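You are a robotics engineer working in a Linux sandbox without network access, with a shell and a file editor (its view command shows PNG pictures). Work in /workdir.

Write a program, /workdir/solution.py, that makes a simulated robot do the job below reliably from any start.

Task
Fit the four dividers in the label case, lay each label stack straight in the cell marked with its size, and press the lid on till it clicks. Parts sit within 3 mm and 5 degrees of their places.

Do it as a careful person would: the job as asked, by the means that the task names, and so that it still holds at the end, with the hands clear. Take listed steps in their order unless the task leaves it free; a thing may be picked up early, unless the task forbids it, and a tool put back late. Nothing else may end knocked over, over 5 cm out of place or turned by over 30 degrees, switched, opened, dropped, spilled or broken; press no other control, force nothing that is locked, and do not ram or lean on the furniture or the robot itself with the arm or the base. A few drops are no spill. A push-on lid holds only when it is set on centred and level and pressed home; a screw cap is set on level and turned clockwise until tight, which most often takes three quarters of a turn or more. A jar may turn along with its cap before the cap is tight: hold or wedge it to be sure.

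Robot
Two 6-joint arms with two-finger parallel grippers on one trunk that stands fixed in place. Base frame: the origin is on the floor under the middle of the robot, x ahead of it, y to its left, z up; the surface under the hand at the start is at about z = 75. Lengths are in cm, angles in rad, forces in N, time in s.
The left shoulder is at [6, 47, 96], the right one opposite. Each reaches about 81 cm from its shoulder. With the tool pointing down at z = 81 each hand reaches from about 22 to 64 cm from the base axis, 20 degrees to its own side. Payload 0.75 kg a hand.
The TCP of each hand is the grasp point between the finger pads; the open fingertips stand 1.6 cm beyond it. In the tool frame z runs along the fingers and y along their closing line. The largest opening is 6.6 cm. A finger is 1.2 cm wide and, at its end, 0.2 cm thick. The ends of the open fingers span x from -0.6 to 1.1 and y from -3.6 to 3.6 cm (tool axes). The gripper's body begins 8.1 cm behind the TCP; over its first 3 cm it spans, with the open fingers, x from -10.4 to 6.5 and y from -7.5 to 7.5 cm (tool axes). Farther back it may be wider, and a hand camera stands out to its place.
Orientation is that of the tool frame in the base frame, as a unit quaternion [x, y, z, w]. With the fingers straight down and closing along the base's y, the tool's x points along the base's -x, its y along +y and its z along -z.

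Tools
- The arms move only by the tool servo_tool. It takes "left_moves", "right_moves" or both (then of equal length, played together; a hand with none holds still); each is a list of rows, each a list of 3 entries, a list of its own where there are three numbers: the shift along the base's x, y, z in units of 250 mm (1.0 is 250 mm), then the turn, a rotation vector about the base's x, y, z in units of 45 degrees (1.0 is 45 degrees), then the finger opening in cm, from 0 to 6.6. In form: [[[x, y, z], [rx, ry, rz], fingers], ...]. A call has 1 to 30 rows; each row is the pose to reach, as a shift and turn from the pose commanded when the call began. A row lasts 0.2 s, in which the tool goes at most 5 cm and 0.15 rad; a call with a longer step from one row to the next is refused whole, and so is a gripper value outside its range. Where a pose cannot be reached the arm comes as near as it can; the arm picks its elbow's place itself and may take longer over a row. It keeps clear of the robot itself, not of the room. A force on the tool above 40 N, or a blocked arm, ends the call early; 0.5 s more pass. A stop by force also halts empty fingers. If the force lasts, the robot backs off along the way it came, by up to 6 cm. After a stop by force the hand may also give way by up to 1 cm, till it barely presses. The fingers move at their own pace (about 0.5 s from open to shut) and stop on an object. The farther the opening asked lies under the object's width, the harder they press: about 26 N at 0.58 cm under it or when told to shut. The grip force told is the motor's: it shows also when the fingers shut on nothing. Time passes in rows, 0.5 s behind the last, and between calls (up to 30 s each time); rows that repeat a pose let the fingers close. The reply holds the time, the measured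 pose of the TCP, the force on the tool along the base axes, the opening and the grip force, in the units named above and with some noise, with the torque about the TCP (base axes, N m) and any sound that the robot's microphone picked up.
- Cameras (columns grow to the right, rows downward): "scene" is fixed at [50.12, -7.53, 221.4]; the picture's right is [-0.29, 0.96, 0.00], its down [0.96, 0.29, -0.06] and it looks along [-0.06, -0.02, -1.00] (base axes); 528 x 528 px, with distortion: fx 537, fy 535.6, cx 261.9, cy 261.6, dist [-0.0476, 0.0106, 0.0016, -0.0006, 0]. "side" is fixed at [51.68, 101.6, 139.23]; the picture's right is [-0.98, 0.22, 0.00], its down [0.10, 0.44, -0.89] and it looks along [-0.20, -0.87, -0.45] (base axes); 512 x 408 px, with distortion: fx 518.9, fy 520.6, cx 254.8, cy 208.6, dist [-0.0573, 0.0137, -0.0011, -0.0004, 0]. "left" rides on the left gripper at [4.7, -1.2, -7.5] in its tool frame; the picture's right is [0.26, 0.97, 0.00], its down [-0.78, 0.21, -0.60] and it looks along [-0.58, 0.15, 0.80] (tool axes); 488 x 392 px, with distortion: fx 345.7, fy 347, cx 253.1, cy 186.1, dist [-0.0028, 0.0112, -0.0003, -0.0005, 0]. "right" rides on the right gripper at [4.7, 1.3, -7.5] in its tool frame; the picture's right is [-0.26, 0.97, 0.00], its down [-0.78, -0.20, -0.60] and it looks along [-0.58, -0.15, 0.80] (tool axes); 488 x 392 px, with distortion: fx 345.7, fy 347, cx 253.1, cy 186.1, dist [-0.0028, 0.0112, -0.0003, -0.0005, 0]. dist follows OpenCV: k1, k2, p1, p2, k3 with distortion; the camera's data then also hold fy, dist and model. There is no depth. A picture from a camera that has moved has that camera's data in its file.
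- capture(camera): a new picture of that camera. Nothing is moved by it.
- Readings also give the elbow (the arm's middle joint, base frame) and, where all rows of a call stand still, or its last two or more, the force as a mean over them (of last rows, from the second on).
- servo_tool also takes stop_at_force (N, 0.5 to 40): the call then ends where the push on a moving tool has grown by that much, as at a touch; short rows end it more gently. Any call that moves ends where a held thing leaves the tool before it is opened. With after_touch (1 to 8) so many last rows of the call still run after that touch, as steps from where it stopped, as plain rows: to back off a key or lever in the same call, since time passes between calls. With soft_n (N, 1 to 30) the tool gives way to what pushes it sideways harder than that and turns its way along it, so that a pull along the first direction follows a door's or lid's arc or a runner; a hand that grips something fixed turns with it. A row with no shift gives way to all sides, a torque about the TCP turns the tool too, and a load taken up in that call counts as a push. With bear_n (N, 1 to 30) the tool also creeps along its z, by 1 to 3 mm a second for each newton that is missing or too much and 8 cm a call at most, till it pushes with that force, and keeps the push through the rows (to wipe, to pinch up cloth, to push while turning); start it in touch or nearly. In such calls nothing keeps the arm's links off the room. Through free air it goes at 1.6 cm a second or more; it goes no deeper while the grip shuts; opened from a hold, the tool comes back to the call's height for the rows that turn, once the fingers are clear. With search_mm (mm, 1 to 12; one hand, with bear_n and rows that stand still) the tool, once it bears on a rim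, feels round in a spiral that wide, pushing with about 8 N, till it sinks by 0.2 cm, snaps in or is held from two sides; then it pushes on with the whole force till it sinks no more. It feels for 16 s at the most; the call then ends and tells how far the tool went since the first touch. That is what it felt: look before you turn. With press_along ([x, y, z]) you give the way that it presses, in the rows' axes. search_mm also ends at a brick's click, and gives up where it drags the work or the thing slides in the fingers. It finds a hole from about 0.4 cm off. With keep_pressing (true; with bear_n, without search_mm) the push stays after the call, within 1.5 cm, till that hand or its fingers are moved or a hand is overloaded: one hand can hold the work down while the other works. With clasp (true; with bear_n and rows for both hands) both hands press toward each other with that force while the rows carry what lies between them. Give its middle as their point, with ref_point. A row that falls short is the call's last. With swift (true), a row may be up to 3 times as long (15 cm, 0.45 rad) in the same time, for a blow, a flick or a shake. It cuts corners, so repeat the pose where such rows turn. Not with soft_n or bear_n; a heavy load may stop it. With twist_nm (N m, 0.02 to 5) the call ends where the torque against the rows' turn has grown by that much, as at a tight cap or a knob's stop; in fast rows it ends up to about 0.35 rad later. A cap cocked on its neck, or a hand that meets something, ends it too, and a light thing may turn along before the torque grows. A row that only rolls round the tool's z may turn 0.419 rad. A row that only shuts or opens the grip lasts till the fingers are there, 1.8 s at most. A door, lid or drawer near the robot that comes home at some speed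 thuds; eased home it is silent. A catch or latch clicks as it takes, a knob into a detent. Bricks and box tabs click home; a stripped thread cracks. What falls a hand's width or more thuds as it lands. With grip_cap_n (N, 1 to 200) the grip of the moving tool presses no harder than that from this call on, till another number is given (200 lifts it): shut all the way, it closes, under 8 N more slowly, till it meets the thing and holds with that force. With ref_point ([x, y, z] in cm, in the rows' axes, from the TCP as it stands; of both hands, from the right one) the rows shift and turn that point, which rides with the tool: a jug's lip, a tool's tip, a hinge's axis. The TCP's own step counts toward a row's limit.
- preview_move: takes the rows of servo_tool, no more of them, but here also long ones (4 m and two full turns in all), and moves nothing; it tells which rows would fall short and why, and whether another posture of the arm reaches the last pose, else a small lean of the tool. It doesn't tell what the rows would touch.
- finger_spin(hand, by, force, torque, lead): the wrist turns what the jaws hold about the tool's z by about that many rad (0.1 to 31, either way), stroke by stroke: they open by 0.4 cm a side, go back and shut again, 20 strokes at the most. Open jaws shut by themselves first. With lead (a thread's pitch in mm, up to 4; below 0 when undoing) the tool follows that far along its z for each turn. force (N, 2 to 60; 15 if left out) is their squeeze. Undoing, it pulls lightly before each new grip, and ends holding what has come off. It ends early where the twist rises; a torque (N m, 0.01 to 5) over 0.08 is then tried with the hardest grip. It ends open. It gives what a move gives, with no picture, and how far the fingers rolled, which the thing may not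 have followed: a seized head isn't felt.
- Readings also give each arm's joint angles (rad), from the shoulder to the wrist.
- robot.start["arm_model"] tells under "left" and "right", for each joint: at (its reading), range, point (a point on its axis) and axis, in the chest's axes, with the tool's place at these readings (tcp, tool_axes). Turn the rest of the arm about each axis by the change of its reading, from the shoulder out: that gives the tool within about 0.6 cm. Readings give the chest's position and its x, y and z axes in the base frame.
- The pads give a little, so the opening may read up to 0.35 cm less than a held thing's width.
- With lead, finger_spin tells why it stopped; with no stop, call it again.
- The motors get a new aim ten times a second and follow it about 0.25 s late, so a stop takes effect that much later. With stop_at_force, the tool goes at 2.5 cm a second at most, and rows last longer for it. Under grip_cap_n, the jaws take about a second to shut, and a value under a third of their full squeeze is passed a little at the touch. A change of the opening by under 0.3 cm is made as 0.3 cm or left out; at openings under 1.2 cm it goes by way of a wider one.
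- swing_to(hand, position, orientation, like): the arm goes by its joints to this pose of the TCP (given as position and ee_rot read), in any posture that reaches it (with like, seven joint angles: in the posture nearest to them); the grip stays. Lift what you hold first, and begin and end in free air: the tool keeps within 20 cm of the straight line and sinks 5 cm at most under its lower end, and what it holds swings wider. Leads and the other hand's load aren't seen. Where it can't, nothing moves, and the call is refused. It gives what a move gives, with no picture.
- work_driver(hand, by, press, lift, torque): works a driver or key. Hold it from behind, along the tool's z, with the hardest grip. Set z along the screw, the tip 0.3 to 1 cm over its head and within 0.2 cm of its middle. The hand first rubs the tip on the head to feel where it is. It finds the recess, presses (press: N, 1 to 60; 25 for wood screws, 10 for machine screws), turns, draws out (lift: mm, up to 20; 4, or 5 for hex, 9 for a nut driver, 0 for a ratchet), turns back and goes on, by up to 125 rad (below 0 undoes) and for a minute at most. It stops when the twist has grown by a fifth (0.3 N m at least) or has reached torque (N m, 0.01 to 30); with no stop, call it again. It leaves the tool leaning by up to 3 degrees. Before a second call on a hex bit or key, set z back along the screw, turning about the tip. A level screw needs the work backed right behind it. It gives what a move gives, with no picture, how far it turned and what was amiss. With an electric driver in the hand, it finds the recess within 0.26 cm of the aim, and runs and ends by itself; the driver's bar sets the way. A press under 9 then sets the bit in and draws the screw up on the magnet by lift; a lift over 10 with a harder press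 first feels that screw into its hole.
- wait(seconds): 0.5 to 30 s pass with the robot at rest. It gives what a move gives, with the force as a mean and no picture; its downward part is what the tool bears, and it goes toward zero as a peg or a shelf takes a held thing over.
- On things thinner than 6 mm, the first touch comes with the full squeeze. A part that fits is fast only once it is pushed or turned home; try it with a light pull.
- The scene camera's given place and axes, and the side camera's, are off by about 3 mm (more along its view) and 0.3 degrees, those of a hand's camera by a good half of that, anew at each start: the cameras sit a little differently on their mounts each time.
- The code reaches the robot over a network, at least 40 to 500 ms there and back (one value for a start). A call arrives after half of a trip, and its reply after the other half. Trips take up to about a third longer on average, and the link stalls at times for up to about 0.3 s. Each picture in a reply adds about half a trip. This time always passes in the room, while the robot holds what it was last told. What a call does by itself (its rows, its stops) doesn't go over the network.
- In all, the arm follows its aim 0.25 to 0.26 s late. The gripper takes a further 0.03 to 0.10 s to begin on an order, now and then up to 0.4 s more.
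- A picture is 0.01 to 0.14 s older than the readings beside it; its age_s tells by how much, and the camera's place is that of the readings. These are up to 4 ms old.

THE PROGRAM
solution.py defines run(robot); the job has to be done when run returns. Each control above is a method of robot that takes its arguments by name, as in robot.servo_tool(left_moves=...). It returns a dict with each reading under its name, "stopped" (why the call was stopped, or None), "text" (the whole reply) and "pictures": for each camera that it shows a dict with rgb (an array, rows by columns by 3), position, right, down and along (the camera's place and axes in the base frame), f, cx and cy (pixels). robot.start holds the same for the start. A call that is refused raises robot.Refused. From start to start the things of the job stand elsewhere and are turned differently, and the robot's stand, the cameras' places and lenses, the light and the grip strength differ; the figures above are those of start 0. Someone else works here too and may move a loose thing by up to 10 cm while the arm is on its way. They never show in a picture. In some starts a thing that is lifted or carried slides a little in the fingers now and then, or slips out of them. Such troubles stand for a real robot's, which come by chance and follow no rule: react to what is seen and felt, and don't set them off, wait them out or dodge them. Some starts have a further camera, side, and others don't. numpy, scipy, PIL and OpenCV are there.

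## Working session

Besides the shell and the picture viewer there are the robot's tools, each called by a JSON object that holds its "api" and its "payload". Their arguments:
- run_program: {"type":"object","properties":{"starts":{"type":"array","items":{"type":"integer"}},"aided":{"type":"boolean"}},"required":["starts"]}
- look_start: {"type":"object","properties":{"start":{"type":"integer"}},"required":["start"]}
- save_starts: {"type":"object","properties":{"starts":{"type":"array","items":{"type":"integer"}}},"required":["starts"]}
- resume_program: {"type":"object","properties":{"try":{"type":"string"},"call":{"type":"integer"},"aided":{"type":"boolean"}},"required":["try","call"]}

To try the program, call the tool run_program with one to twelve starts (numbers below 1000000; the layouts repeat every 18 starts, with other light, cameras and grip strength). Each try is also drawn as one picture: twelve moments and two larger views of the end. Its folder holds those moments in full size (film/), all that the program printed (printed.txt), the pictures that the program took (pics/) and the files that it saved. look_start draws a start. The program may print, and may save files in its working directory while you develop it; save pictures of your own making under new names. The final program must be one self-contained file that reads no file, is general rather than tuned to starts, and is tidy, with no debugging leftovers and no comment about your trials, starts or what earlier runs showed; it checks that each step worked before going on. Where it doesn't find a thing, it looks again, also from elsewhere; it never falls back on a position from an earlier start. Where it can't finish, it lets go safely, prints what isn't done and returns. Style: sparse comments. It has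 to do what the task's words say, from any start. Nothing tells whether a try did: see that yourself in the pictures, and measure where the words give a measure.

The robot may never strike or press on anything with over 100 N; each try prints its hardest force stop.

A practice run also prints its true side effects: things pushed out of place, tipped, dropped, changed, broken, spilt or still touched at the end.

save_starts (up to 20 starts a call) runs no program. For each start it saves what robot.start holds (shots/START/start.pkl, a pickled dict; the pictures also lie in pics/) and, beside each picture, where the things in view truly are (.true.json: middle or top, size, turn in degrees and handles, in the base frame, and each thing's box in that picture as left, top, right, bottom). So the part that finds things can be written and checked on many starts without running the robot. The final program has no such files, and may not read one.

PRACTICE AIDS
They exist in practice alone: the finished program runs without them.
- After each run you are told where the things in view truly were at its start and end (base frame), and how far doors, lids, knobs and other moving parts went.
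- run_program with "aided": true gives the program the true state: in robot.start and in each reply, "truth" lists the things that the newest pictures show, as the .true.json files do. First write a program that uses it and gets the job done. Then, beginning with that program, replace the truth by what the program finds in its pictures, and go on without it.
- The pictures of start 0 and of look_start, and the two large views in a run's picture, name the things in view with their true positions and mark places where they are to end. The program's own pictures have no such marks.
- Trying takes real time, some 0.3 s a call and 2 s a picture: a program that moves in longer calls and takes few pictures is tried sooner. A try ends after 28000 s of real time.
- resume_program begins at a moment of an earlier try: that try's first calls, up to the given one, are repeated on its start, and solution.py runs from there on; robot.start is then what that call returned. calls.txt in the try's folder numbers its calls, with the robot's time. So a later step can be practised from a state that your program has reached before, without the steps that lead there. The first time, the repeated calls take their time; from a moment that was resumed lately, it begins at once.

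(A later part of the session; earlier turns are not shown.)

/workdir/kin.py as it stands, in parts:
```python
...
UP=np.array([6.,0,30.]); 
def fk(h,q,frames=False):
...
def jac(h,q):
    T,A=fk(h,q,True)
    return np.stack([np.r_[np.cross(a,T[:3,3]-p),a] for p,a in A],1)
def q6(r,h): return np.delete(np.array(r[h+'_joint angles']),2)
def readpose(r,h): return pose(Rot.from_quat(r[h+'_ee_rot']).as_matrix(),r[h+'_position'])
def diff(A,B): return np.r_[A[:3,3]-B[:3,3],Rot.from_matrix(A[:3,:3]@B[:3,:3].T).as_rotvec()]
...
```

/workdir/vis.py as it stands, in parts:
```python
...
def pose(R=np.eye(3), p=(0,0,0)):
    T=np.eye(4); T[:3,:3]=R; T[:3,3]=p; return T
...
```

View /workdir/viz/a.png

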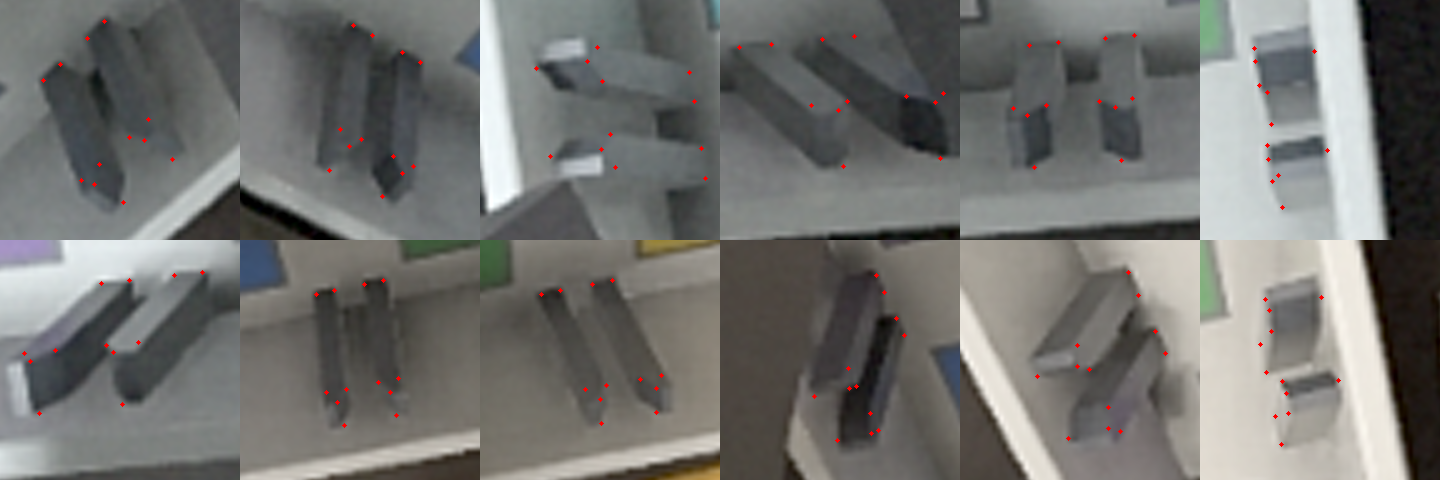

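```bash
cd /workdir; cat >> kin.py <<'EOF'
def ik(h,T,q):
    q=np.array(q,float); W=np.array([1,1,1,20,20,20.])
    for _ in range(40):
        e=diff(T,fk(h,q))*W
        if np.abs(e).max()<1e-4: break
        J=jac(h,q)*W[:,None]; d=np.linalg.solve(J.T@J+.01*np.eye(6),J.T@e); q+=d/max(1,np.abs(d).max()/.3)
    return q
EOF
cat > t5.py <<'EOF'
from kin import *
import pickle
np.set_printoptions(precision=1,suppress=True,linewidth=190,formatter={'float':lambda x:'%5.1f'%x})
from scipy.optimize import least_squares
rows=[]
for st in (2,6,10,13):
    truth,log=pickle.load(open(f'runs/004_start{st}/log.pkl','rb'))
    prev=None
    for k,(tag,c,p,r,cmd) in enumerate(log):
        q=q6(r,c); rows.append((c,q,readpose(r,c)))
        q=ik(c,readpose(r,c),q)
        qc=ik(c,pose(cmd[c][1],cmd[c][0]),q)
        if prev is not None and st in(6,13) and (tag!='step' or st==13) and tag!='gap': print(st,k,c[0],tag,'dcmd',np.clip((qc-prev[0])*1e3,-99,99),'dq',np.clip((q-prev[1])*1e3,-99,99),'e',(qc-q)*1e3)
        prev=qc,q
import kin
def res(x):
    kin.UP[:]=x[0],0,x[1]
    return np.concatenate([diff(fk(c,q),T)[:3]+fk(c,q)[:3,2]*x[2] for c,q,T in rows])
s=least_squares(res,[6,30,0]); print(list(s.x),s.fun.std())
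EOF
python3 t5.py
```

```text
6 1 r case dcmd [-29.9  99.0   3.3   0.0 -99.0 -29.9] dq [-33.8  99.0  15.5   0.9 -99.0 -32.3] e [  2.0  35.7 -53.3  -2.9  28.0   0.8]
6 2 r case dcmd [ 99.0 -99.0  99.0 -99.0 -99.0  99.0] dq [ 99.0 -82.0  99.0 -99.0 -99.0  99.0] e [  2.3  -6.4 -23.0  -4.7   9.4   6.9]
6 3 r case dcmd [-99.0  99.0 -99.0  99.0  99.0  99.0] dq [-99.0  93.3 -99.0  99.0  99.0  99.0] e [ -4.6  24.4 -40.5  15.7  13.6  -1.5]
6 4 r case dcmd [-51.0 -64.8  99.0  99.0 -99.0  99.0] dq [-44.9 -22.0  99.0  99.0 -99.0  99.0] e [-10.7 -18.4   5.6  33.4 -21.2 -23.5]
6 10 r case dcmd [-17.5 -99.0  99.0  99.0 -99.0 -99.0] dq [-19.8 -99.0  99.0  99.0 -99.0 -99.0] e [ -5.9   0.7  -2.1  62.2  -4.3 -67.5]
6 11 r case dcmd [ 99.0  99.0 -99.0 -99.0  53.4  99.0] dq [ 99.0  99.0 -99.0 -99.0  49.5  99.0] e [ -5.3  20.7 -22.2  46.8  -0.4 -48.5]
6 12 r case dcmd [-99.0 -15.9  31.2  82.7  99.0 -99.0] dq [-99.0   0.8  30.9  85.0  99.0 -99.0] e [ -1.7   4.0 -21.9  44.5   2.5 -46.8]
6 13 r case dcmd [ 99.0   5.0  -9.9 -27.1 -68.8  99.0] dq [ 99.0  -1.3 -12.5 -28.6 -65.1  99.0] e [-13.7  10.3 -19.3  46.0  -1.2 -54.0]
6 38 r case dcmd [ 99.0  51.1 -99.0 -99.0  99.0 -99.0] dq [ 99.0  62.8 -99.0 -99.0  99.0 -99.0] e [  7.1  -1.4  11.4 -23.2 -32.0  13.8]
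6 39 r case dcmd [ 99.0  30.8  36.1 -99.0 -99.0 -99.0] dq [ 99.0  69.4   3.1 -99.0 -99.0 -99.0] e [  2.4 -40.0  44.4 -25.4 -62.4  27.2]
6 43 l tray dcmd [-99.0 -99.0  99.0 -21.1  99.0 -99.0] dq [-99.0 -99.0  99.0  12.4  99.0 -99.0] e [ -5.5 -17.2  -0.4  28.6   0.9 -35.8]
6 44 l tray dcmd [ -0.0  99.0  57.0  99.0 -99.0 -99.0] dq [ -0.6  99.0  47.8  99.0 -99.0 -99.0] e [ -4.9   8.0   8.8  41.4  -3.2 -48.1]
6 45 l tray dcmd [ 99.0 -49.0  94.7  99.0 -99.0  91.9] dq [ 99.0 -34.0  93.2  94.8 -99.0  99.0] e [ -5.4  -6.9  10.3  68.5  -7.6 -70.8]
6 46 l tray dcmd [-99.0 -99.0  99.0 -78.7  99.0 -99.0] dq [-99.0 -99.0  99.0 -54.1  99.0 -99.0] e [ -2.1   5.8   5.1  43.9  -2.5 -56.2]
6 47 l tray dcmd [-28.8  99.0 -99.0 -99.0  99.0  99.0] dq [-26.2  99.0 -99.0 -99.0  99.0  99.0] e [ -4.8  21.3 -18.6  28.3   1.2 -27.5]
6 48 l tray dcmd [ 99.0  66.8 -99.0  29.9 -99.0  99.0] dq [ 99.0  74.5 -99.0  15.8 -99.0  99.0] e [-11.5  13.7  -6.1  42.4  -9.8 -49.7]
13 1 r case dcmd [-34.1  99.0  11.4   0.0 -99.0 -34.1] dq [-31.4  99.0  17.3   1.1 -99.0 -29.7] e [ -1.6  21.2 -15.9   0.4   7.5   0.2]
13 2 r case dcmd [ 99.0 -87.2  99.0 -99.0 -99.0  99.0] dq [ 99.0 -57.6  99.0 -99.0 -99.0  99.0] e [  1.5  -8.4 -10.1  -2.7   6.1   3.5]
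13 3 r case dcmd [-99.0  87.2 -99.0  99.0  99.0  99.0] dq [-99.0  59.8 -99.0  99.0  99.0  99.0] e [ -8.7  19.0 -25.6  18.1   8.5 -13.3]
13 4 r case dcmd [-58.9 -42.8  99.0  99.0 -99.0  99.0] dq [-57.0  -4.4  63.1  99.0 -99.0  99.0] e [-10.6 -19.4  14.3  35.4 -27.6 -25.3]
13 10 r case dcmd [-27.3 -99.0  99.0  99.0 -75.8 -99.0] dq [-13.8 -99.0  99.0  99.0 -87.9 -99.0] e [-24.5   1.6   0.6  79.5  14.2 -101.2]
13 11 r case dcmd [ 99.0  99.0 -99.0 -99.0 -14.8  99.0] dq [ 99.0  99.0 -99.0 -99.0  -1.4  99.0] e [ -8.5  13.5  -4.4  84.3   0.8 -88.6]
13 12 r case dcmd [-99.0  -2.7   5.3  22.5  99.0 -99.0] dq [-99.0  -1.6  18.6  59.7  99.0 -99.0] e [-10.3  12.4 -17.7  47.1  15.0 -61.1]
13 13 r case dcmd [ 99.0  -2.5   4.8   5.4 -86.9  99.0] dq [ 99.0   1.4  -2.6  -4.6 -80.9  99.0] e [-16.5   8.5 -10.4  57.0   9.1 -63.3]
13 14 r step dcmd [ -1.6   1.8  -3.5  -1.9   2.0   1.0] dq [ -1.1  -0.4  -5.3  -1.3   1.0   3.0] e [-17.0  10.8  -8.6  56.4  10.0 -65.3]
13 15 r step dcmd [ -1.6   1.8  -3.5  -1.9   2.0   1.0] dq [ -2.4   0.2  -3.0  -8.4   0.9   5.3] e [-16.1  12.4  -9.0  62.9  11.1 -69.6]
13 16 r step dcmd [ -1.5   1.8  -3.5  -1.9   2.0   1.0] dq [ -0.2   0.5  -3.9  -1.5   0.9   2.1] e [-17.5  13.7  -8.7  62.6  12.2 -70.7]
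13 17 r step dcmd [  1.5  -1.8   3.5   1.9  -2.0  -1.0] dq [ -3.9   1.3  -3.5   0.7   4.9  -2.5] e [-12.0  10.6  -1.6  63.8   5.3 -69.2]
13 18 r step dcmd [  1.6  -1.8   3.5   1.9  -2.0  -1.0] dq [ -0.0   0.2   0.0   0.3  -0.2  -0.3] e [-10.5   8.6   1.8  65.4   3.5 -69.9]
13 19 r step dcmd [  1.6  -1.8   3.5   1.9  -2.0  -1.0] dq [  0.6  -0.4   7.0   2.7  -2.7  -0.9] e [ -9.6   7.2  -1.7  64.6   4.3 -70.1]
13 20 r step dcmd [  1.6  -1.8   3.5   1.9  -2.0  -1.0] dq [  1.0  -0.4   0.6  -5.6  -0.7   6.8] e [ -9.0   5.8   1.2  72.2   3.0 -77.9]
13 21 r step dcmd [ -1.6   1.8  -3.5  -1.9   2.0   1.0] dq [ -0.6   0.0   1.0   6.8  -1.1  -5.3] e [-10.0   7.6  -3.3  63.4   6.1 -71.7]
13 22 r step dcmd [  1.7   1.6  -3.1  -1.8  -0.0   3.6] dq [  0.2  -0.2   0.3   0.2  -0.2  -0.1] e [ -8.4   9.4  -6.8  61.4   6.3 -68.0]
13 23 r step dcmd [  1.7   1.6  -3.1  -1.9  -0.0   3.6] dq [  0.7   0.1  -0.6  -0.7  -0.0   1.3] e [ -7.3  10.9  -9.3  60.2   6.3 -65.7]
13 24 r step dcmd [  1.7   1.6  -3.2  -1.9  -0.0   3.6] dq [  2.8  -0.2  -1.2  -4.1   0.9   6.7] e [ -8.4  12.7 -11.3  62.4   5.3 -68.8]
13 25 r step dcmd [ -1.7  -1.6   3.2   1.9   0.0  -3.6] dq [  0.2  -0.1  -0.0   2.0  -1.5  -1.9] e [-10.3  11.2  -8.1  62.3   6.9 -70.5]
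13 26 r step dcmd [ -1.7  -1.6   3.1   1.9   0.0  -3.6] dq [ -0.2   0.4  -1.2  -0.7   1.5  -2.0] e [-11.8   9.2  -3.7  64.8   5.4 -72.2]
13 27 r step dcmd [ -1.7  -1.6   3.1   1.8   0.0  -3.6] dq [ -0.6   0.6  -0.5   5.9   0.4  -6.9] e [-12.9   6.9  -0.0  60.8   5.1 -68.9]
13 28 r step dcmd [ -1.7  -1.6   3.1   1.8   0.0  -3.6] dq [ -0.2  -0.1   1.0   1.1  -0.6  -1.5] e [-14.4   5.4   2.0  61.5   5.6 -71.0]
13 29 r step dcmd [  1.7   1.6  -3.1  -1.8  -0.0   3.6] dq [ -0.0  -0.1   0.7   0.6  -0.4  -0.8] e [-12.7   7.1  -1.8  59.0   6.0 -66.7]
13 30 r step dcmd [  0.0  -2.2  -0.3  -2.9   1.6   3.4] dq [ -0.2  -0.2   0.3   0.2  -0.0  -0.4] e [-12.5   5.1  -2.3  56.0   7.5 -62.9]
13 31 r step dcmd [ -0.0  -2.2  -0.3  -2.9   1.6   3.4] dq [ -0.1  -0.6  -0.6  -9.3   2.3   9.9] e [-12.5   3.5  -2.0  62.4   6.8 -69.4]
13 32 r step dcmd [  0.0  -2.2  -0.3  -2.8   1.6   3.4] dq [ -0.0  -0.6   0.6   0.1  -0.0  -0.1] e [-12.4   1.9  -3.0  59.5   8.5 -65.8]
13 33 r step dcmd [ -0.0   2.2   0.3   2.8  -1.6  -3.4] dq [ -0.2  -0.4   0.3  -0.1   0.2  -0.0] e [-12.3   4.5  -3.0  62.4   6.7 -69.2]
13 34 r step dcmd [ -0.0   2.2   0.3   2.9  -1.6  -3.4] dq [  0.2  -0.1  -0.9  -1.8   1.0   0.6] e [-12.4   6.8  -1.8  67.0   4.1 -73.3]
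13 35 r step dcmd [ -0.0   2.2   0.3   2.9  -1.6  -3.4] dq [ -0.6   0.2  -0.0   3.7   0.9  -1.9] e [-11.8   8.7  -1.5  66.2   1.6 -74.8]
13 36 r step dcmd [  0.0   2.2   0.3   2.9  -1.5  -3.5] dq [  0.1  -0.0   1.2   3.6  -1.5  -6.5] e [-11.9  11.0  -2.5  65.5   1.6 -71.7]
13 37 r step dcmd [  0.0  -2.2  -0.3  -2.9   1.5   3.5] dq [  0.1  -0.2   0.9   0.6  -1.3   2.0] e [-12.0   9.0  -3.6  62.0   4.5 -70.3]
13 38 r case dcmd [ 99.0  -0.2 -99.0 -99.0  99.0 -99.0] dq [ 99.0   2.2 -99.0 -99.0  99.0 -99.0] e [  5.9   6.6   9.3 -21.6 -28.3  18.7]
13 39 r case dcmd [ 99.0  41.2  29.0 -99.0 -99.0 -99.0] dq [ 99.0  66.8   5.4 -99.0 -99.0 -99.0] e [  4.9 -19.0  32.9 -40.2 -52.1  39.2]
13 43 l tray dcmd [-99.0 -99.0  99.0  99.0  99.0 -99.0] dq [-99.0 -99.0  99.0  99.0  99.0 -99.0] e [-12.0 -10.5  10.4  37.4   2.3 -50.0]
13 44 l tray dcmd [ -0.0  99.0  59.5  99.0 -99.0 -99.0] dq [  0.9  99.0  59.7  99.0 -99.0 -99.0] e [-13.0  11.6  10.2  50.3   5.7 -62.8]
13 45 l tray dcmd [ 99.0  -7.3  13.9  99.0 -99.0  99.0] dq [ 99.0   2.7  19.6  84.4 -99.0  99.0] e [-14.6   1.6   4.5  80.3   6.5 -89.7]
13 46 l tray dcmd [-99.0 -99.0  99.0 -17.7  99.0 -99.0] dq [-99.0 -99.0  99.0  18.9  99.0 -99.0] e [-20.4  14.1   5.6  43.8  12.5 -73.7]
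13 47 l tray dcmd [-91.7  99.0 -99.0 -99.0  99.0  99.0] dq [-99.0  99.0 -99.0 -99.0  99.0  99.0] e [  0.2  23.2 -20.3  27.2   6.3 -28.0]
13 48 l tray dcmd [ 99.0  99.0 -99.0   2.3 -99.0  99.0] dq [ 99.0  99.0 -99.0  -7.8 -99.0  99.0] e [-11.0  16.5 -20.8  37.2   1.7 -42.4]
[np.float64(5.969622943294661), np.float64(29.978877459143852), np.float64(-0.018211435261378535)] 0.031124954961277384
```

```bash
cd /workdir && ls && cat vis.py && cat kin.py && cat dev.py sheet.py
```

```text
dev.py
kin.py
pics
runs
sheet.py
shots
solution.py
start0
t1.pkl
t1.py
t2.py
t3.py
t4.pkl
t4.py
t5.py
vis.py
viz
import numpy as np, cv2
from scipy.spatial.transform import Rotation as Rot

def pose(R=np.eye(3), p=(0,0,0)):
    T=np.eye(4); T[:3,:3]=R; T[:3,3]=p; return T
def rot(axis, deg): return Rot.from_euler(axis, deg, degrees=True).as_matrix()
def inv(T): return pose(T[:3,:3].T, -T[:3,:3].T@T[:3,3])
def apply(T,P): return np.asarray(P,float)@T[:3,:3].T+T[:3,3]
def twist(x): return pose(Rot.from_rotvec(x[3:]).as_matrix(), x[:3])
def untwist(T): return np.r_[T[:3,3], Rot.from_matrix(T[:3,:3]).as_rotvec()]

class View:
    def __init__(s,p):
        s.rgb=p['rgb'].astype(np.float32); s.h,s.w=s.rgb.shape[:2]
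        s.f=np.array([p['f'],p.get('fy',p['f'])]); s.c=np.array([p['cx'],p['cy']]); s.dist=np.array(p.get('dist',np.zeros(5)),float)
        s.T=pose(Rot.from_matrix(np.stack([p['right'],p['down'],p['along']],1)).as_matrix(),p['position'])
        s.mask=np.zeros((s.h,s.w),np.uint8)
        s.fine=cv2.GaussianBlur(s.rgb,(0,0),0.6)
        s.soft=np.log(cv2.GaussianBlur(s.rgb,(0,0),1.2)+20)
    def project(s,P):
        xy=P[...,:2]/np.maximum(P[...,2:],0.5)
        x,y=xy[...,0],xy[...,1]; r=np.minimum(x*x+y*y,2); k1,k2,p1,p2,k3=s.dist
        g=1+r*(k1+r*(k2+r*k3))
        return np.stack([x*g+2*p1*x*y+p2*(r+2*x*x), y*g+p1*(r+2*y*y)+2*p2*x*y],-1)*s.f+s.c
    def ray(s,uv):
        K=np.array([[s.f[0],0,s.c[0]],[0,s.f[1],s.c[1]],[0,0,1]])
        xy=cv2.undistortPoints(np.asarray(uv,float).reshape(-1,1,2),K,s.dist)[:,0]
        return np.c_[xy,np.ones(len(xy))]
    def free(s,uv,m=3):
        u,v=np.round(uv[...,0]).astype(int),np.round(uv[...,1]).astype(int)
        ok=(u>=m)&(u<s.w-m)&(v>=m)&(v<s.h-m)
        return ok&(s.mask[np.clip(v,0,s.h-1),np.clip(u,0,s.w-1)]==0)
def sample(im,uv):
    sh=uv.shape[:-1]; m=uv.reshape(sh[0],-1,2).astype(np.float32)
    return cv2.remap(im,m,None,cv2.INTER_LINEAR,borderMode=cv2.BORDER_REPLICATE).reshape(sh+im.shape[2:])

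def blocked(eye,P,boxes):
    hit=np.zeros(len(P),bool)
    for T,half in boxes:
        Ti=inv(T); e=apply(Ti,eye); d=apply(Ti,P)-e; d[np.abs(d)<1e-9]=1e-9
        a,b=(-half-e)/d,(half-e)/d
        t0,t1=np.minimum(a,b).max(1),np.maximum(a,b).min(1)
        hit|=(t0<t1)&(t1>0)&((1-t0)*np.linalg.norm(d,axis=1)>0.08)
    return hit
def box(c,size): return pose(p=c),np.array(size)/2

class Edges:
    def __init__(s,lines,step):
        rows=[]
        for k,(a,b,out,inner,outer) in enumerate(lines):
            a,b=np.array(a,float),np.array(b,float); L=np.linalg.norm(b-a); n=max(1,int(round(L/step)))
            rows+=[np.r_[a+(b-a)*(i+.5)/n,(b-a)/L,out,inner,outer,k] for i in range(n)]
        r=np.array(rows); s.P,s.D,s.O,s.inner,s.outer,s.line=r[:,:3],r[:,3:6],r[:,6:9],r[:,9:12],r[:,12:15],r[:,15].astype(int)

def visible(view,T,E,boxes):
    Pc=apply(T,E.P); uv=view.project(Pc)
    t=view.project(apply(T,E.P+.02*E.D))-uv; tl=np.linalg.norm(t,axis=1); t/=tl[:,None]+1e-9
    n=np.c_[-t[:,1],t[:,0]]; o=((view.project(apply(T,E.P+.02*E.O))-uv)*n).sum(1); n*=np.sign(o)[:,None]
    scale=.02*view.f[0]/np.maximum(Pc[:,2],1)
    ok=(Pc[:,2]>2)&view.free(uv)&(tl>.15*scale)&(np.abs(o)>.1*scale)
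    eye=inv(T)[:3,3]; i=np.flatnonzero(ok)
    i=i[~blocked(eye,E.P[i],boxes)]
    return i,uv[i],n[i],t[i]

def find_edges(view,uv,n,t,inner,outer,reach):
    s=np.arange(-reach-1.5,reach+1.6,.5)
    pts=uv[:,None,None]+s[None,:,None,None]*n[:,None,None]+np.array([-1.5,0,1.5])[None,None,:,None]*t[:,None,None]
    prof=sample(view.fine,pts).mean(2)
    w=outer-inner; w=w/np.linalg.norm(w,axis=1)[:,None]
    y=(prof*w[:,None]).sum(2); g=y[:,2:]-y[:,:-2]; s=s[1:-1]
    g=g*view.free(pts[:,1:-1,1],1)
    peak=(g[:,1:-1]>=g[:,:-2])&(g[:,1:-1]>g[:,2:])
    k=np.argmax(peak*np.sqrt(np.maximum(g[:,1:-1],0))*np.exp(-.5*(s[1:-1]/(reach*.9))**2),1)+1
    r=np.arange(len(uv)); a,b,c=g[r,k-1],g[r,k],g[r,k+1]
    off=s[k]+.5*np.clip(.5*(a-c)/np.minimum(a-2*b+c,-1e-6),-1,1)
    return off,np.where(peak[r,k-1],np.clip((b-3)/10,0,1),0)

def coarse(view,T,E,boxes,reach,rolls=(0,),step=2):
    i,uv,n,t=visible(view,T,E,boxes)
    if len(i)<8: return T,0
    j=np.linspace(0,len(i)-1,min(len(i),260)).astype(int); i,uv,n=i[j],uv[j],n[j]
    e=np.log(E.outer[i]+20)-np.log(E.inner[i]+20); el=np.linalg.norm(e,axis=1)[:,None]; e=(e/el).astype(np.float32)
    g=np.arange(-reach,reach+1,step); S=np.stack(np.meshgrid(g,g),-1).reshape(-1,2); c=uv.mean(0); best=(-1,)
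    for roll in rolls:
        R=rot('z',roll)[:2,:2]; q=((uv-c)@R.T+c)[:,None]+S[None]
        d=sample(view.soft,q+2*n[:,None])-sample(view.soft,q-2*n[:,None])
        along=np.maximum((d*e[:,None]).sum(2),0); cos=along/(np.linalg.norm(d,axis=2)+.03)
        sc=(np.minimum(along/(.5*el),1)*cos**4*view.free(q)).mean(0)*(1-.15*(S**2).sum(1)/reach**2)
        k=sc.argmax()
        if sc[k]>best[0]: best=(sc[k],roll,S[k])
    a,b=view.ray([c,c+best[2]]); a/=np.linalg.norm(a); b/=np.linalg.norm(b)
    R=Rot.from_rotvec(np.cross(a,b))*Rot.from_rotvec(a*np.radians(best[1]))
    return pose(R.as_matrix())@T,best[0]

def refine(view,T,E,boxes,prior,sigma,reaches=(6,4,2.5,2)):
    """T, prior: object in the camera; sigma: spread of the prior in the object's frame."""
    info={}
    for reach in reaches:
        i,uv,n,t=visible(view,T,E,boxes)
        if len(i)<8: return T,dict(n=0,share=0,rms=9)
        off,wt=find_edges(view,uv,n,t,E.inner[i],E.outer[i],reach); q=uv+off[:,None]*n; P=E.P[i]
        for it in range(4):
            u0=view.project(apply(T,P)); r=((q-u0)*n).sum(1)
            J=np.stack([((view.project(apply(T@twist(d),P))-u0)*n).sum(1)/1e-4 for d in np.eye(6)*1e-4],1)
            w=wt/(1+(r/(reach/4))**2)**2/1.0**2
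            H=J.T@(J*w[:,None])+np.diag(1/sigma**2)
            T=T@twist(np.linalg.solve(H,J.T@(w*r)-untwist(inv(prior)@T)/sigma**2))
    r=((q-view.project(apply(T,P)))*n).sum(1); good=(np.abs(r)<1)&(wt>0)
    return T,dict(n=int(good.sum()),share=good.mean(),rms=np.sqrt(np.mean(r[good]**2)) if good.any() else 9,cov=np.linalg.inv(H),i=i,q=q,nrm=n,good=good,r=r,wt=wt)

def draw(view,T,E,boxes,info=None,z=2,gamma=.8):
    im=cv2.resize(((view.rgb/255)**gamma*255).astype(np.uint8)[:,:,::-1],None,fx=z,fy=z,interpolation=cv2.INTER_CUBIC).copy()
    i,uv,n,t=visible(view,T,E,boxes)
    good=dict(zip(info['i'],info['good'])) if info and 'i' in info else {}
    for k,u in zip(i,uv): cv2.circle(im,tuple(np.round(((u+.5)*z-.5)*8).astype(int)),8,(0,255,0) if good.get(k) else (0,0,255),-1,cv2.LINE_AA,3)
    return im

COL={'S':(235,205,45),'M':(50,140,65),'L':(45,90,185),'XL':(205,50,48),'XXL':(230,125,40),'XXXL':(115,65,165),'4XL':(235,160,190),'5XL':(55,160,165),'6XL':(230,230,230)}
CELL={'S':(1,1),'M':(1,0),'L':(1,-1),'XL':(0,1),'XXL':(0,0),'XXXL':(0,-1),'4XL':(-1,1),'5XL':(-1,0),'6XL':(-1,-1)}
FLOOR=(185,190,190); RIM=(215,220,222); DARK=(50,50,52); GREY=(110,112,112)
def rect(cx,cy,z,hx,hy,inner,outer,trim=.15,sign=1):
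    L=[]
    for s in (-1,1):
        L.append(((cx+s*hx,cy-hy+trim,z),(cx+s*hx,cy+hy-trim,z),(s*sign,0,0),inner,outer))
        L.append(((cx-hx+trim,cy+s*hy,z),(cx+hx-trim,cy+s*hy,z),(0,s*sign,0),inner,outer))
    return L
def case_model(q):
    px,py,lx,ly,zf,w,ox,oy,H=q
    L=[]
    for k,(i,j) in CELL.items(): L+=rect(i*px,j*py,zf,lx/2,ly/2,GREY if k in('6XL','4XL') else COL[k],FLOOR)
    L+=rect(0,0,H,ox,oy,RIM,DARK)+rect(0,0,H,ox-w,oy-w,RIM,GREY,sign=-1)
    return L
WALLS=[box((s*7.65,0,1.5),(.3,18.6,3)) for s in(-1,1)]+[box((0,s*9.15,1.5),(15.6,.3,3)) for s in(-1,1)]
RIBS=[box((a*7.3,b*3.05,1.4),(.4,.9,1.9)) for a in(-1,1) for b in(-1,1)]+[box((a*2.55,b*8.8,1.4),(.9,.4,1.9)) for a in(-1,1) for b in(-1,1)]
from vis import *
UP=np.array([6.,0,30.]); 
def fk(h,q,frames=False):
    s=1 if h=='left' else -1
    R=rot('z',np.degrees(-s*q[0])); p=np.array([6,47.*s,96]); A=[(p,np.array([0,0,-s*1.]))]
    A.append((p,R[:,1])); R=R@rot('y',np.degrees(q[1])); p=p+R@UP
    A.append((p,R[:,1])); R=R@rot('y',np.degrees(q[2])); p=p+R@[0,0,30.]
    A.append((p,-s*R[:,2])); R=R@rot('z',np.degrees(-s*q[3]))
    A.append((p,R[:,1])); R=R@rot('y',np.degrees(q[4]))
    A.append((p,-s*R[:,2])); R=R@rot('z',np.degrees(-s*q[5])); p=p+R@[0,0,19.97]
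    T=pose(R,p)
    return (T,A) if frames else T
def jac(h,q):
    T,A=fk(h,q,True)
    return np.stack([np.r_[np.cross(a,T[:3,3]-p),a] for p,a in A],1)
def q6(r,h): return np.delete(np.array(r[h+'_joint angles']),2)
def readpose(r,h): return pose(Rot.from_quat(r[h+'_ee_rot']).as_matrix(),r[h+'_position'])
def diff(A,B): return np.r_[A[:3,3]-B[:3,3],Rot.from_matrix(A[:3,:3]@B[:3,:3].T).as_rotvec()]
def nominal(c):
    s=1 if c=='right' else -1
    z=np.array([-.5765,-.1533*s,.8025]); z/=np.linalg.norm(z); x=-np.cross([0,0,1],z); x/=np.linalg.norm(x)
    return pose(np.stack([x,np.cross(z,x),z],1),[4.7,1.25*s,-7.5])
def finger_lines(g):
    L=[]
    for s in(-1,1):
        A=np.array([.79,s*g/2,1.75]); B=np.array([-.19,s*(g/2-.01),1.74]); A2=A+[0,s*.175,0]
        d1=np.array([.199,s*.441,-1]); d2=np.array([-.365,s*.101,-1]); a,b=(55,55,55),(170,170,170)
        L+=[(A+.15*(B-A),A+.85*(B-A),(0,-s,0),a,b),(A2+.2*d1,A2+3*d1,(1,s*.5,.5),a,b),(B+.2*d2,B+4*d2,(0,-s,0),a,b)]
    return L
def mask_fingers(v,M,g,grow=3):
    Mi=inv(M); v.mask[:]=0
    for s in(-1,1):
        wedge=[(x0+dx*d,s*(g/2+y0+dy*d),1.75-d) for d in(0,7.5) for x0,dx in((.79,.2),(-.19,-.365)) for y0,dy in((0,.1),(.18,.44))]
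        hump=[(x,s*(g/2+y),z) for x,z in((2.25,-3.85),(2.8,-4.4),(3.1,-6.5),(0,-6.5),(0,-4)) for y in(.58,3.4)]
        for P in(wedge,hump):
            cv2.fillConvexPoly(v.mask,cv2.convexHull(np.round(v.project(apply(Mi,P))).astype(np.int32)),1)
    v.mask=cv2.dilate(v.mask,np.ones((2*grow+1,)*2,np.uint8))
MOUNT={(2,'right'):[.036,-.03,-.068],(2,'left'):[0,-.172,-.164],(6,'right'):[-.103,.119,.24],(6,'left'):[-.02,-.068,.1],(10,'right'):[-.17,.177,.146],(10,'left'):[0,0,0],(13,'right'):[.285,.07,-.01],(13,'left'):[.076,-.137,0]}
def ik(h,T,q):
    q=np.array(q,float); W=np.array([1,1,1,20,20,20.])
    for _ in range(40):
        e=diff(T,fk(h,q))*W
        if np.abs(e).max()<1e-4: break
        J=jac(h,q)*W[:,None]; d=np.linalg.solve(J.T@J+.01*np.eye(6),J.T@e); q+=d/max(1,np.abs(d).max()/.3)
    return q
import numpy as np, cv2, json, pickle, glob
from scipy.spatial.transform import Rotation as Rot
def loadpic(path):
    d=json.load(open(path[:-4]+'.json'))
    d={k:(np.array(v) if isinstance(v,list) else v) for k,v in d.items()}
    d['rgb']=cv2.imread(path)[:,:,::-1].copy()
    return d
def K_of(p): return np.array([[p['f'],0,p['cx']],[0,p['fy'],p['cy']],[0,0,1]])
def T_of(p):
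    T=np.eye(4); R=np.stack([p['right'],p['down'],p['along']],1); T[:3,:3]=Rot.from_matrix(R).as_matrix(); T[:3,3]=p['position']; return T
import sys, cv2, numpy as np
def sheet(files, out, cols=3, scale=1.0, gamma=1.0):
    ims=[]
    for f in files:
        im=cv2.imread(f) if isinstance(f,str) else f
        if gamma!=1: im=((im/255.)**gamma*255).astype(np.uint8)
        im=cv2.resize(im,None,fx=scale,fy=scale,interpolation=cv2.INTER_CUBIC if scale>=1 else cv2.INTER_AREA)
        if isinstance(f,str): cv2.putText(im,f.split('/')[-1][:-4],(3,14),0,0.45,(0,255,255),1)
        ims.append(im)
    H=max(i.shape[0] for i in ims); W=max(i.shape[1] for i in ims)
    rows=(len(ims)+cols-1)//cols
    g=np.zeros((rows*H,cols*W,3),np.uint8)
    for k,i in enumerate(ims): g[k//cols*H:k//cols*H+i.shape[0],k%cols*W:k%cols*W+i.shape[1]]=i
    cv2.imwrite(out,g)
if __name__=='__main__':
    sheet(sys.argv[4:],sys.argv[1],int(sys.argv[2]),float(sys.argv[3]))
```

```bash
cd /workdir && cat solution.py && ls runs && ls shots/0 shots/0/pics && cat shots/0/pics/000_scene.true.json | head -c 5000
```

```text
import numpy as np, pickle, os, time, sys
from scipy.spatial.transform import Rotation as Rot

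DOWN = np.array([[-1.,0,0],[0,1,0],[0,0,-1]])
def Rz(d): return Rot.from_euler('z', d, degrees=True).as_matrix()
def Rx(d): return Rot.from_euler('x', d, degrees=True).as_matrix()
def Ry(d): return Rot.from_euler('y', d, degrees=True).as_matrix()
SH={'left':np.array([6,47,96.]),'right':np.array([6,-47,96.])}
def ori(yaw,a): return Rz(yaw)@Ry(a)@DOWN
def run(robot):
    t00=time.time()
    s = robot.start
    T = {t['name']: t for t in s['truth']}
    cmd = {h: [np.array(s[h+'_position']), Rot.from_quat(s[h+'_ee_rot']).as_matrix(), 6.6] for h in ('left','right')}
    log = []; last={}
    def reach(h,p,R): return np.linalg.norm((np.array(p)-20*R[:,2]-SH[h])[:2])
    def go(h, p, R, g=None, hold=1):
        if reach(h,p,R)>58.5: print('skip',h,p); return None
        p0, R0, g0 = cmd[h]
        g = g0 if g is None else g
        d = np.array(p)-p0; w = Rot.from_matrix(R@R0.T).as_rotvec()
        n = int(max(1, np.ceil(np.linalg.norm(d)/4), np.ceil(np.linalg.norm(w)/0.14)))
        rows = [[list(d*k/n/25), list(w*k/n/(np.pi/4)), g] for k in list(range(1,n+1))+[n]*hold]
        t=time.time()
        r = robot.servo_tool(**{h+'_moves': rows})
        cmd[h] = [np.array(p,float), R, g]
        e = Rot.from_matrix(Rot.from_quat(r[h+'_ee_rot']).as_matrix()@R.T).as_rotvec(degrees=True)
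        print(h, np.round(p,2), 'err', np.round(np.array(r[h+'_position'])-p,2), np.round(e,2), r[h+'_force'], r['stopped'], r['time'], round(time.time()-t,2))
        last['r']=r
        return r
    def snap(c, tag):
        r = robot.capture(camera=c)
        log.append((tag, c, r['pictures'][c], last['r'], {h:list(cmd[h]) for h in cmd}))
    def view(h,p,R,g,tag,hold=1):
        if go(h,p,R,g,hold) is not None: snap(h,tag)
    c = np.array(T['label case']['centre']); c[2]=0
    h='right'
    view(h, c+[-5,-2,90], ori(0,0),6.6,'case')
    view(h, c+[-3,-2,84], ori(0,0),6.6,'case')
    view(h, c+[-3,-2,84], ori(0,-20),6.6,'case')
    view(h, c+[-3,-2,84], ori(-45,0),6.6,'case')
    view(h, c+[-2,0,84], ori(-90,15),6.6,'case')
    for g in (6.6,4.5,2.7,1.5,0.3): view(h, c+[0,1,82], ori(-90,35),g,'gap',3)
    for dx,dy in ((-5,-5),(-5,5),(4,-5),(0,0)): view(h, c+[dx,dy,82], ori(-90,35),6.6,'case')
    p=c+[0,0,82]
    for ax in range(3):
        for st in (0.1,0.1,0.1,-0.1,-0.1,-0.1,-0.1,0.1):
            p=p.copy(); p[ax]+=st
            view(h,p,ori(-90,35),6.6,'step',0)
    go(h,c+[-3,-4,90],ori(-90,0)); go(h,c+[-3,-4,90],ori(45,0))
    view(h, c+[-2,-4,84], ori(90,0),6.6,'case')
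    view(h, c+[2,0,84], ori(180,30),6.6,'case')
    go(h,[35,-35,95],ori(90,0))
    h='left'
    go(h,[35,15,95],ori(90,35))
    for g in (6.6,4.5,2.7): view(h, c+[-5,4,84], ori(90,35),g,'gap',3)
    t = np.mean([t['centre'] for t in s['truth'] if t['name']=='label stack'],0); t[2]=0
    for dx,dy,z in ((0,0,90),(0,0,81.5),(-6,-8,81.5),(-6,8,81.5),(6,8,81.5),(5,-7,81.5)): view(h, t+[dx,dy,z], ori(90,35),4.5,'tray')
    go(h,t+[0,0,90],ori(90,35))
    pickle.dump((s['truth'],log), open('log.pkl','wb'))
    print('real',t00,time.time())
002_start1
003_start1
004_start10
004_start13
004_start2
004_start6
shots/0:
pics
start.pkl

shots/0/pics:
000_left.json
000_left.png
000_left.true.json
000_right.json
000_right.png
000_right.true.json
000_scene.json
000_scene.png
000_scene.true.json
000_side.json
000_side.png
000_side.true.json
{"time_s": 0.0, "things": [{"name": "label case", "centre": [46.7, -11.6, 76.5], "size": [18.6, 15.6, 3.0], "yaw": -89.0, "tilt": 0, "foot_top_z": [75.0, 78.0], "box": [211, 245, 292, 315]}, {"name": "long divider", "centre": [42.6, -27.8, 76.4], "size": [17.9, 0.3, 2.0], "yaw": 2.0, "tilt": 0, "foot_top_z": [75.4, 77.4], "box": [190, 215, 208, 278]}, {"name": "short divider", "centre": [42.7, -31.3, 76.4], "size": [14.9, 0.3, 2.0], "yaw": 2.0, "tilt": 0, "foot_top_z": [75.4, 77.4], "box": [179, 216, 195, 270]}, {"name": "long divider", "centre": [42.8, -34.8, 76.4], "size": [17.9, 0.3, 2.0], "yaw": 2.0, "tilt": 0, "foot_top_z": [75.4, 77.4], "box": [165, 208, 184, 272]}, {"name": "short divider", "centre": [42.9, -38.3, 76.4], "size": [14.9, 0.3, 2.0], "yaw": 2.0, "tilt": 0, "foot_top_z": [75.4, 77.4], "box": [154, 211, 171, 263]}, {"name": "label stack", "centre": [43.8, 6.3, 76.5], "size": [4.8, 2.7, 2.3], "yaw": -86.0, "tilt": 0, "foot_top_z": [75.4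, 77.7], "box": [308, 280, 328, 293]}, {"name": "label stack", "centre": [37.7, 22.6, 76.5], "size": [4.8, 2.7, 2.3], "yaw": -93.0, "tilt": 0, "foot_top_z": [75.4, 77.7], "box": [377, 275, 392, 290]}, {"name": "label stack", "centre": [49.9, 14.7, 76.5], "size": [4.8, 2.7, 2.3], "yaw": -92.0, "tilt": 0, "foot_top_z": [75.4, 77.7], "box": [331, 309, 351, 324]}, {"name": "label stack", "centre": [37.7, 6.4, 76.5], "size": [4.8, 2.7, 2.3], "yaw": -96.0, "tilt": 0, "foot_top_z": [75.4, 77.7], "box": [315, 257, 335, 273]}, {"name": "label stack", "centre": [49.9, 22.8, 76.5], "size": [4.8, 2.7, 2.3], "yaw": -83.0, "tilt": 0, "foot_top_z": [75.4, 77.7], "box": [360, 319, 380, 332]}, {"name": "label stack", "centre": [49.9, 6.3, 76.5], "size": [4.8, 2.7, 2.3], "yaw": -94.0, "tilt": 0, "foot_top_z": [75.4, 77.7], "box": [301, 301, 322, 316]}, {"name": "label stack", "centre": [43.8, 22.6, 76.5], "size": [4.8, 2.7, 2.3], "yaw": -83.0, "tilt": 0, "foot_top_z": [75.4, 77.7], "box": [366, 298, 386, 310]}, {"name": "label stack", "centre": [37.7, 14.3, 76.5], "size": [4.8, 2.7, 2.3], "yaw": -85.0, "tilt": 0, "foot_top_z": [75.4, 77.7], "box": [342, 267, 362, 280]}, {"name": "label stack", "centre": [43.8, 14.5, 76.5], "size": [4.8, 2.7, 2.3], "yaw": -90.0, "tilt": 0, "foot_top_z": [75.4, 77.7], "box": [336, 288, 356, 303]}, {"name": "case lid", "centre": [43.4, -51.9, 77.0], "size": [19.3, 16.3, 3.3], "yaw": -88.0, "tilt": 0, "foot_top_z": [75.4, 78.7], "box": [73, 187, 157, 263]}, {"name": "label stack tray", "centre": [43.8, 14.5, 75.6], "size": [26.0, 20.0, 1.2], "yaw": -90.0, "tilt": 0, "foot_top_z": [75.0, 76.2], "box": [291, 247, 401, 344]}]}
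```

View /workdir/start0/pics/000_scene.png

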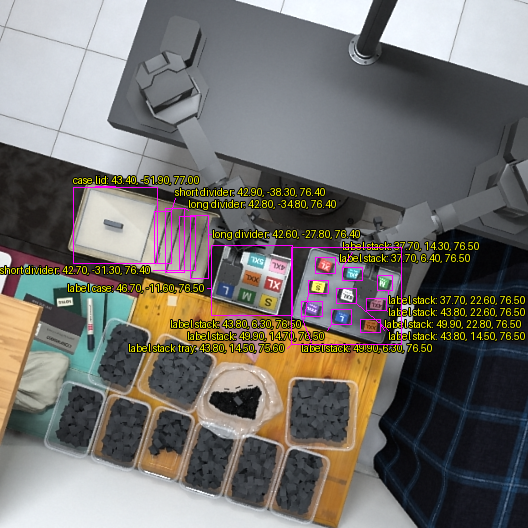

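```bash
cd /workdir && python sheet.py viz/a.png 3 1.0 runs/003_start1/pics/015_right.png runs/003_start1/pics/028_right.png runs/003_start1/pics/030_right.png runs/003_start1/pics/040_right.png runs/003_start1/pics/042_right.png runs/003_start1/pics/032_right.png runs/003_start1/pics/035_right.png runs/003_start1/pics/038_right.png runs/003_start1/pics/046_left.png; ls runs/003_start1/pics | grep png | tr '\n' ' '
```

```text
000_left.png 000_right.png 000_scene.png 000_side.png 002_right.png 004_right.png 008_right.png 009_side.png 011_right.png 015_right.png 016_side.png 019_right.png 020_side.png 022_right.png 024_right.png 025_side.png 028_right.png 030_right.png 032_right.png 035_right.png 038_right.png 040_right.png 042_right.png 046_left.png 048_left.png 051_left.png 052_side.png 054_left.png 055_side.png 058_left.png 059_scene.png 
```

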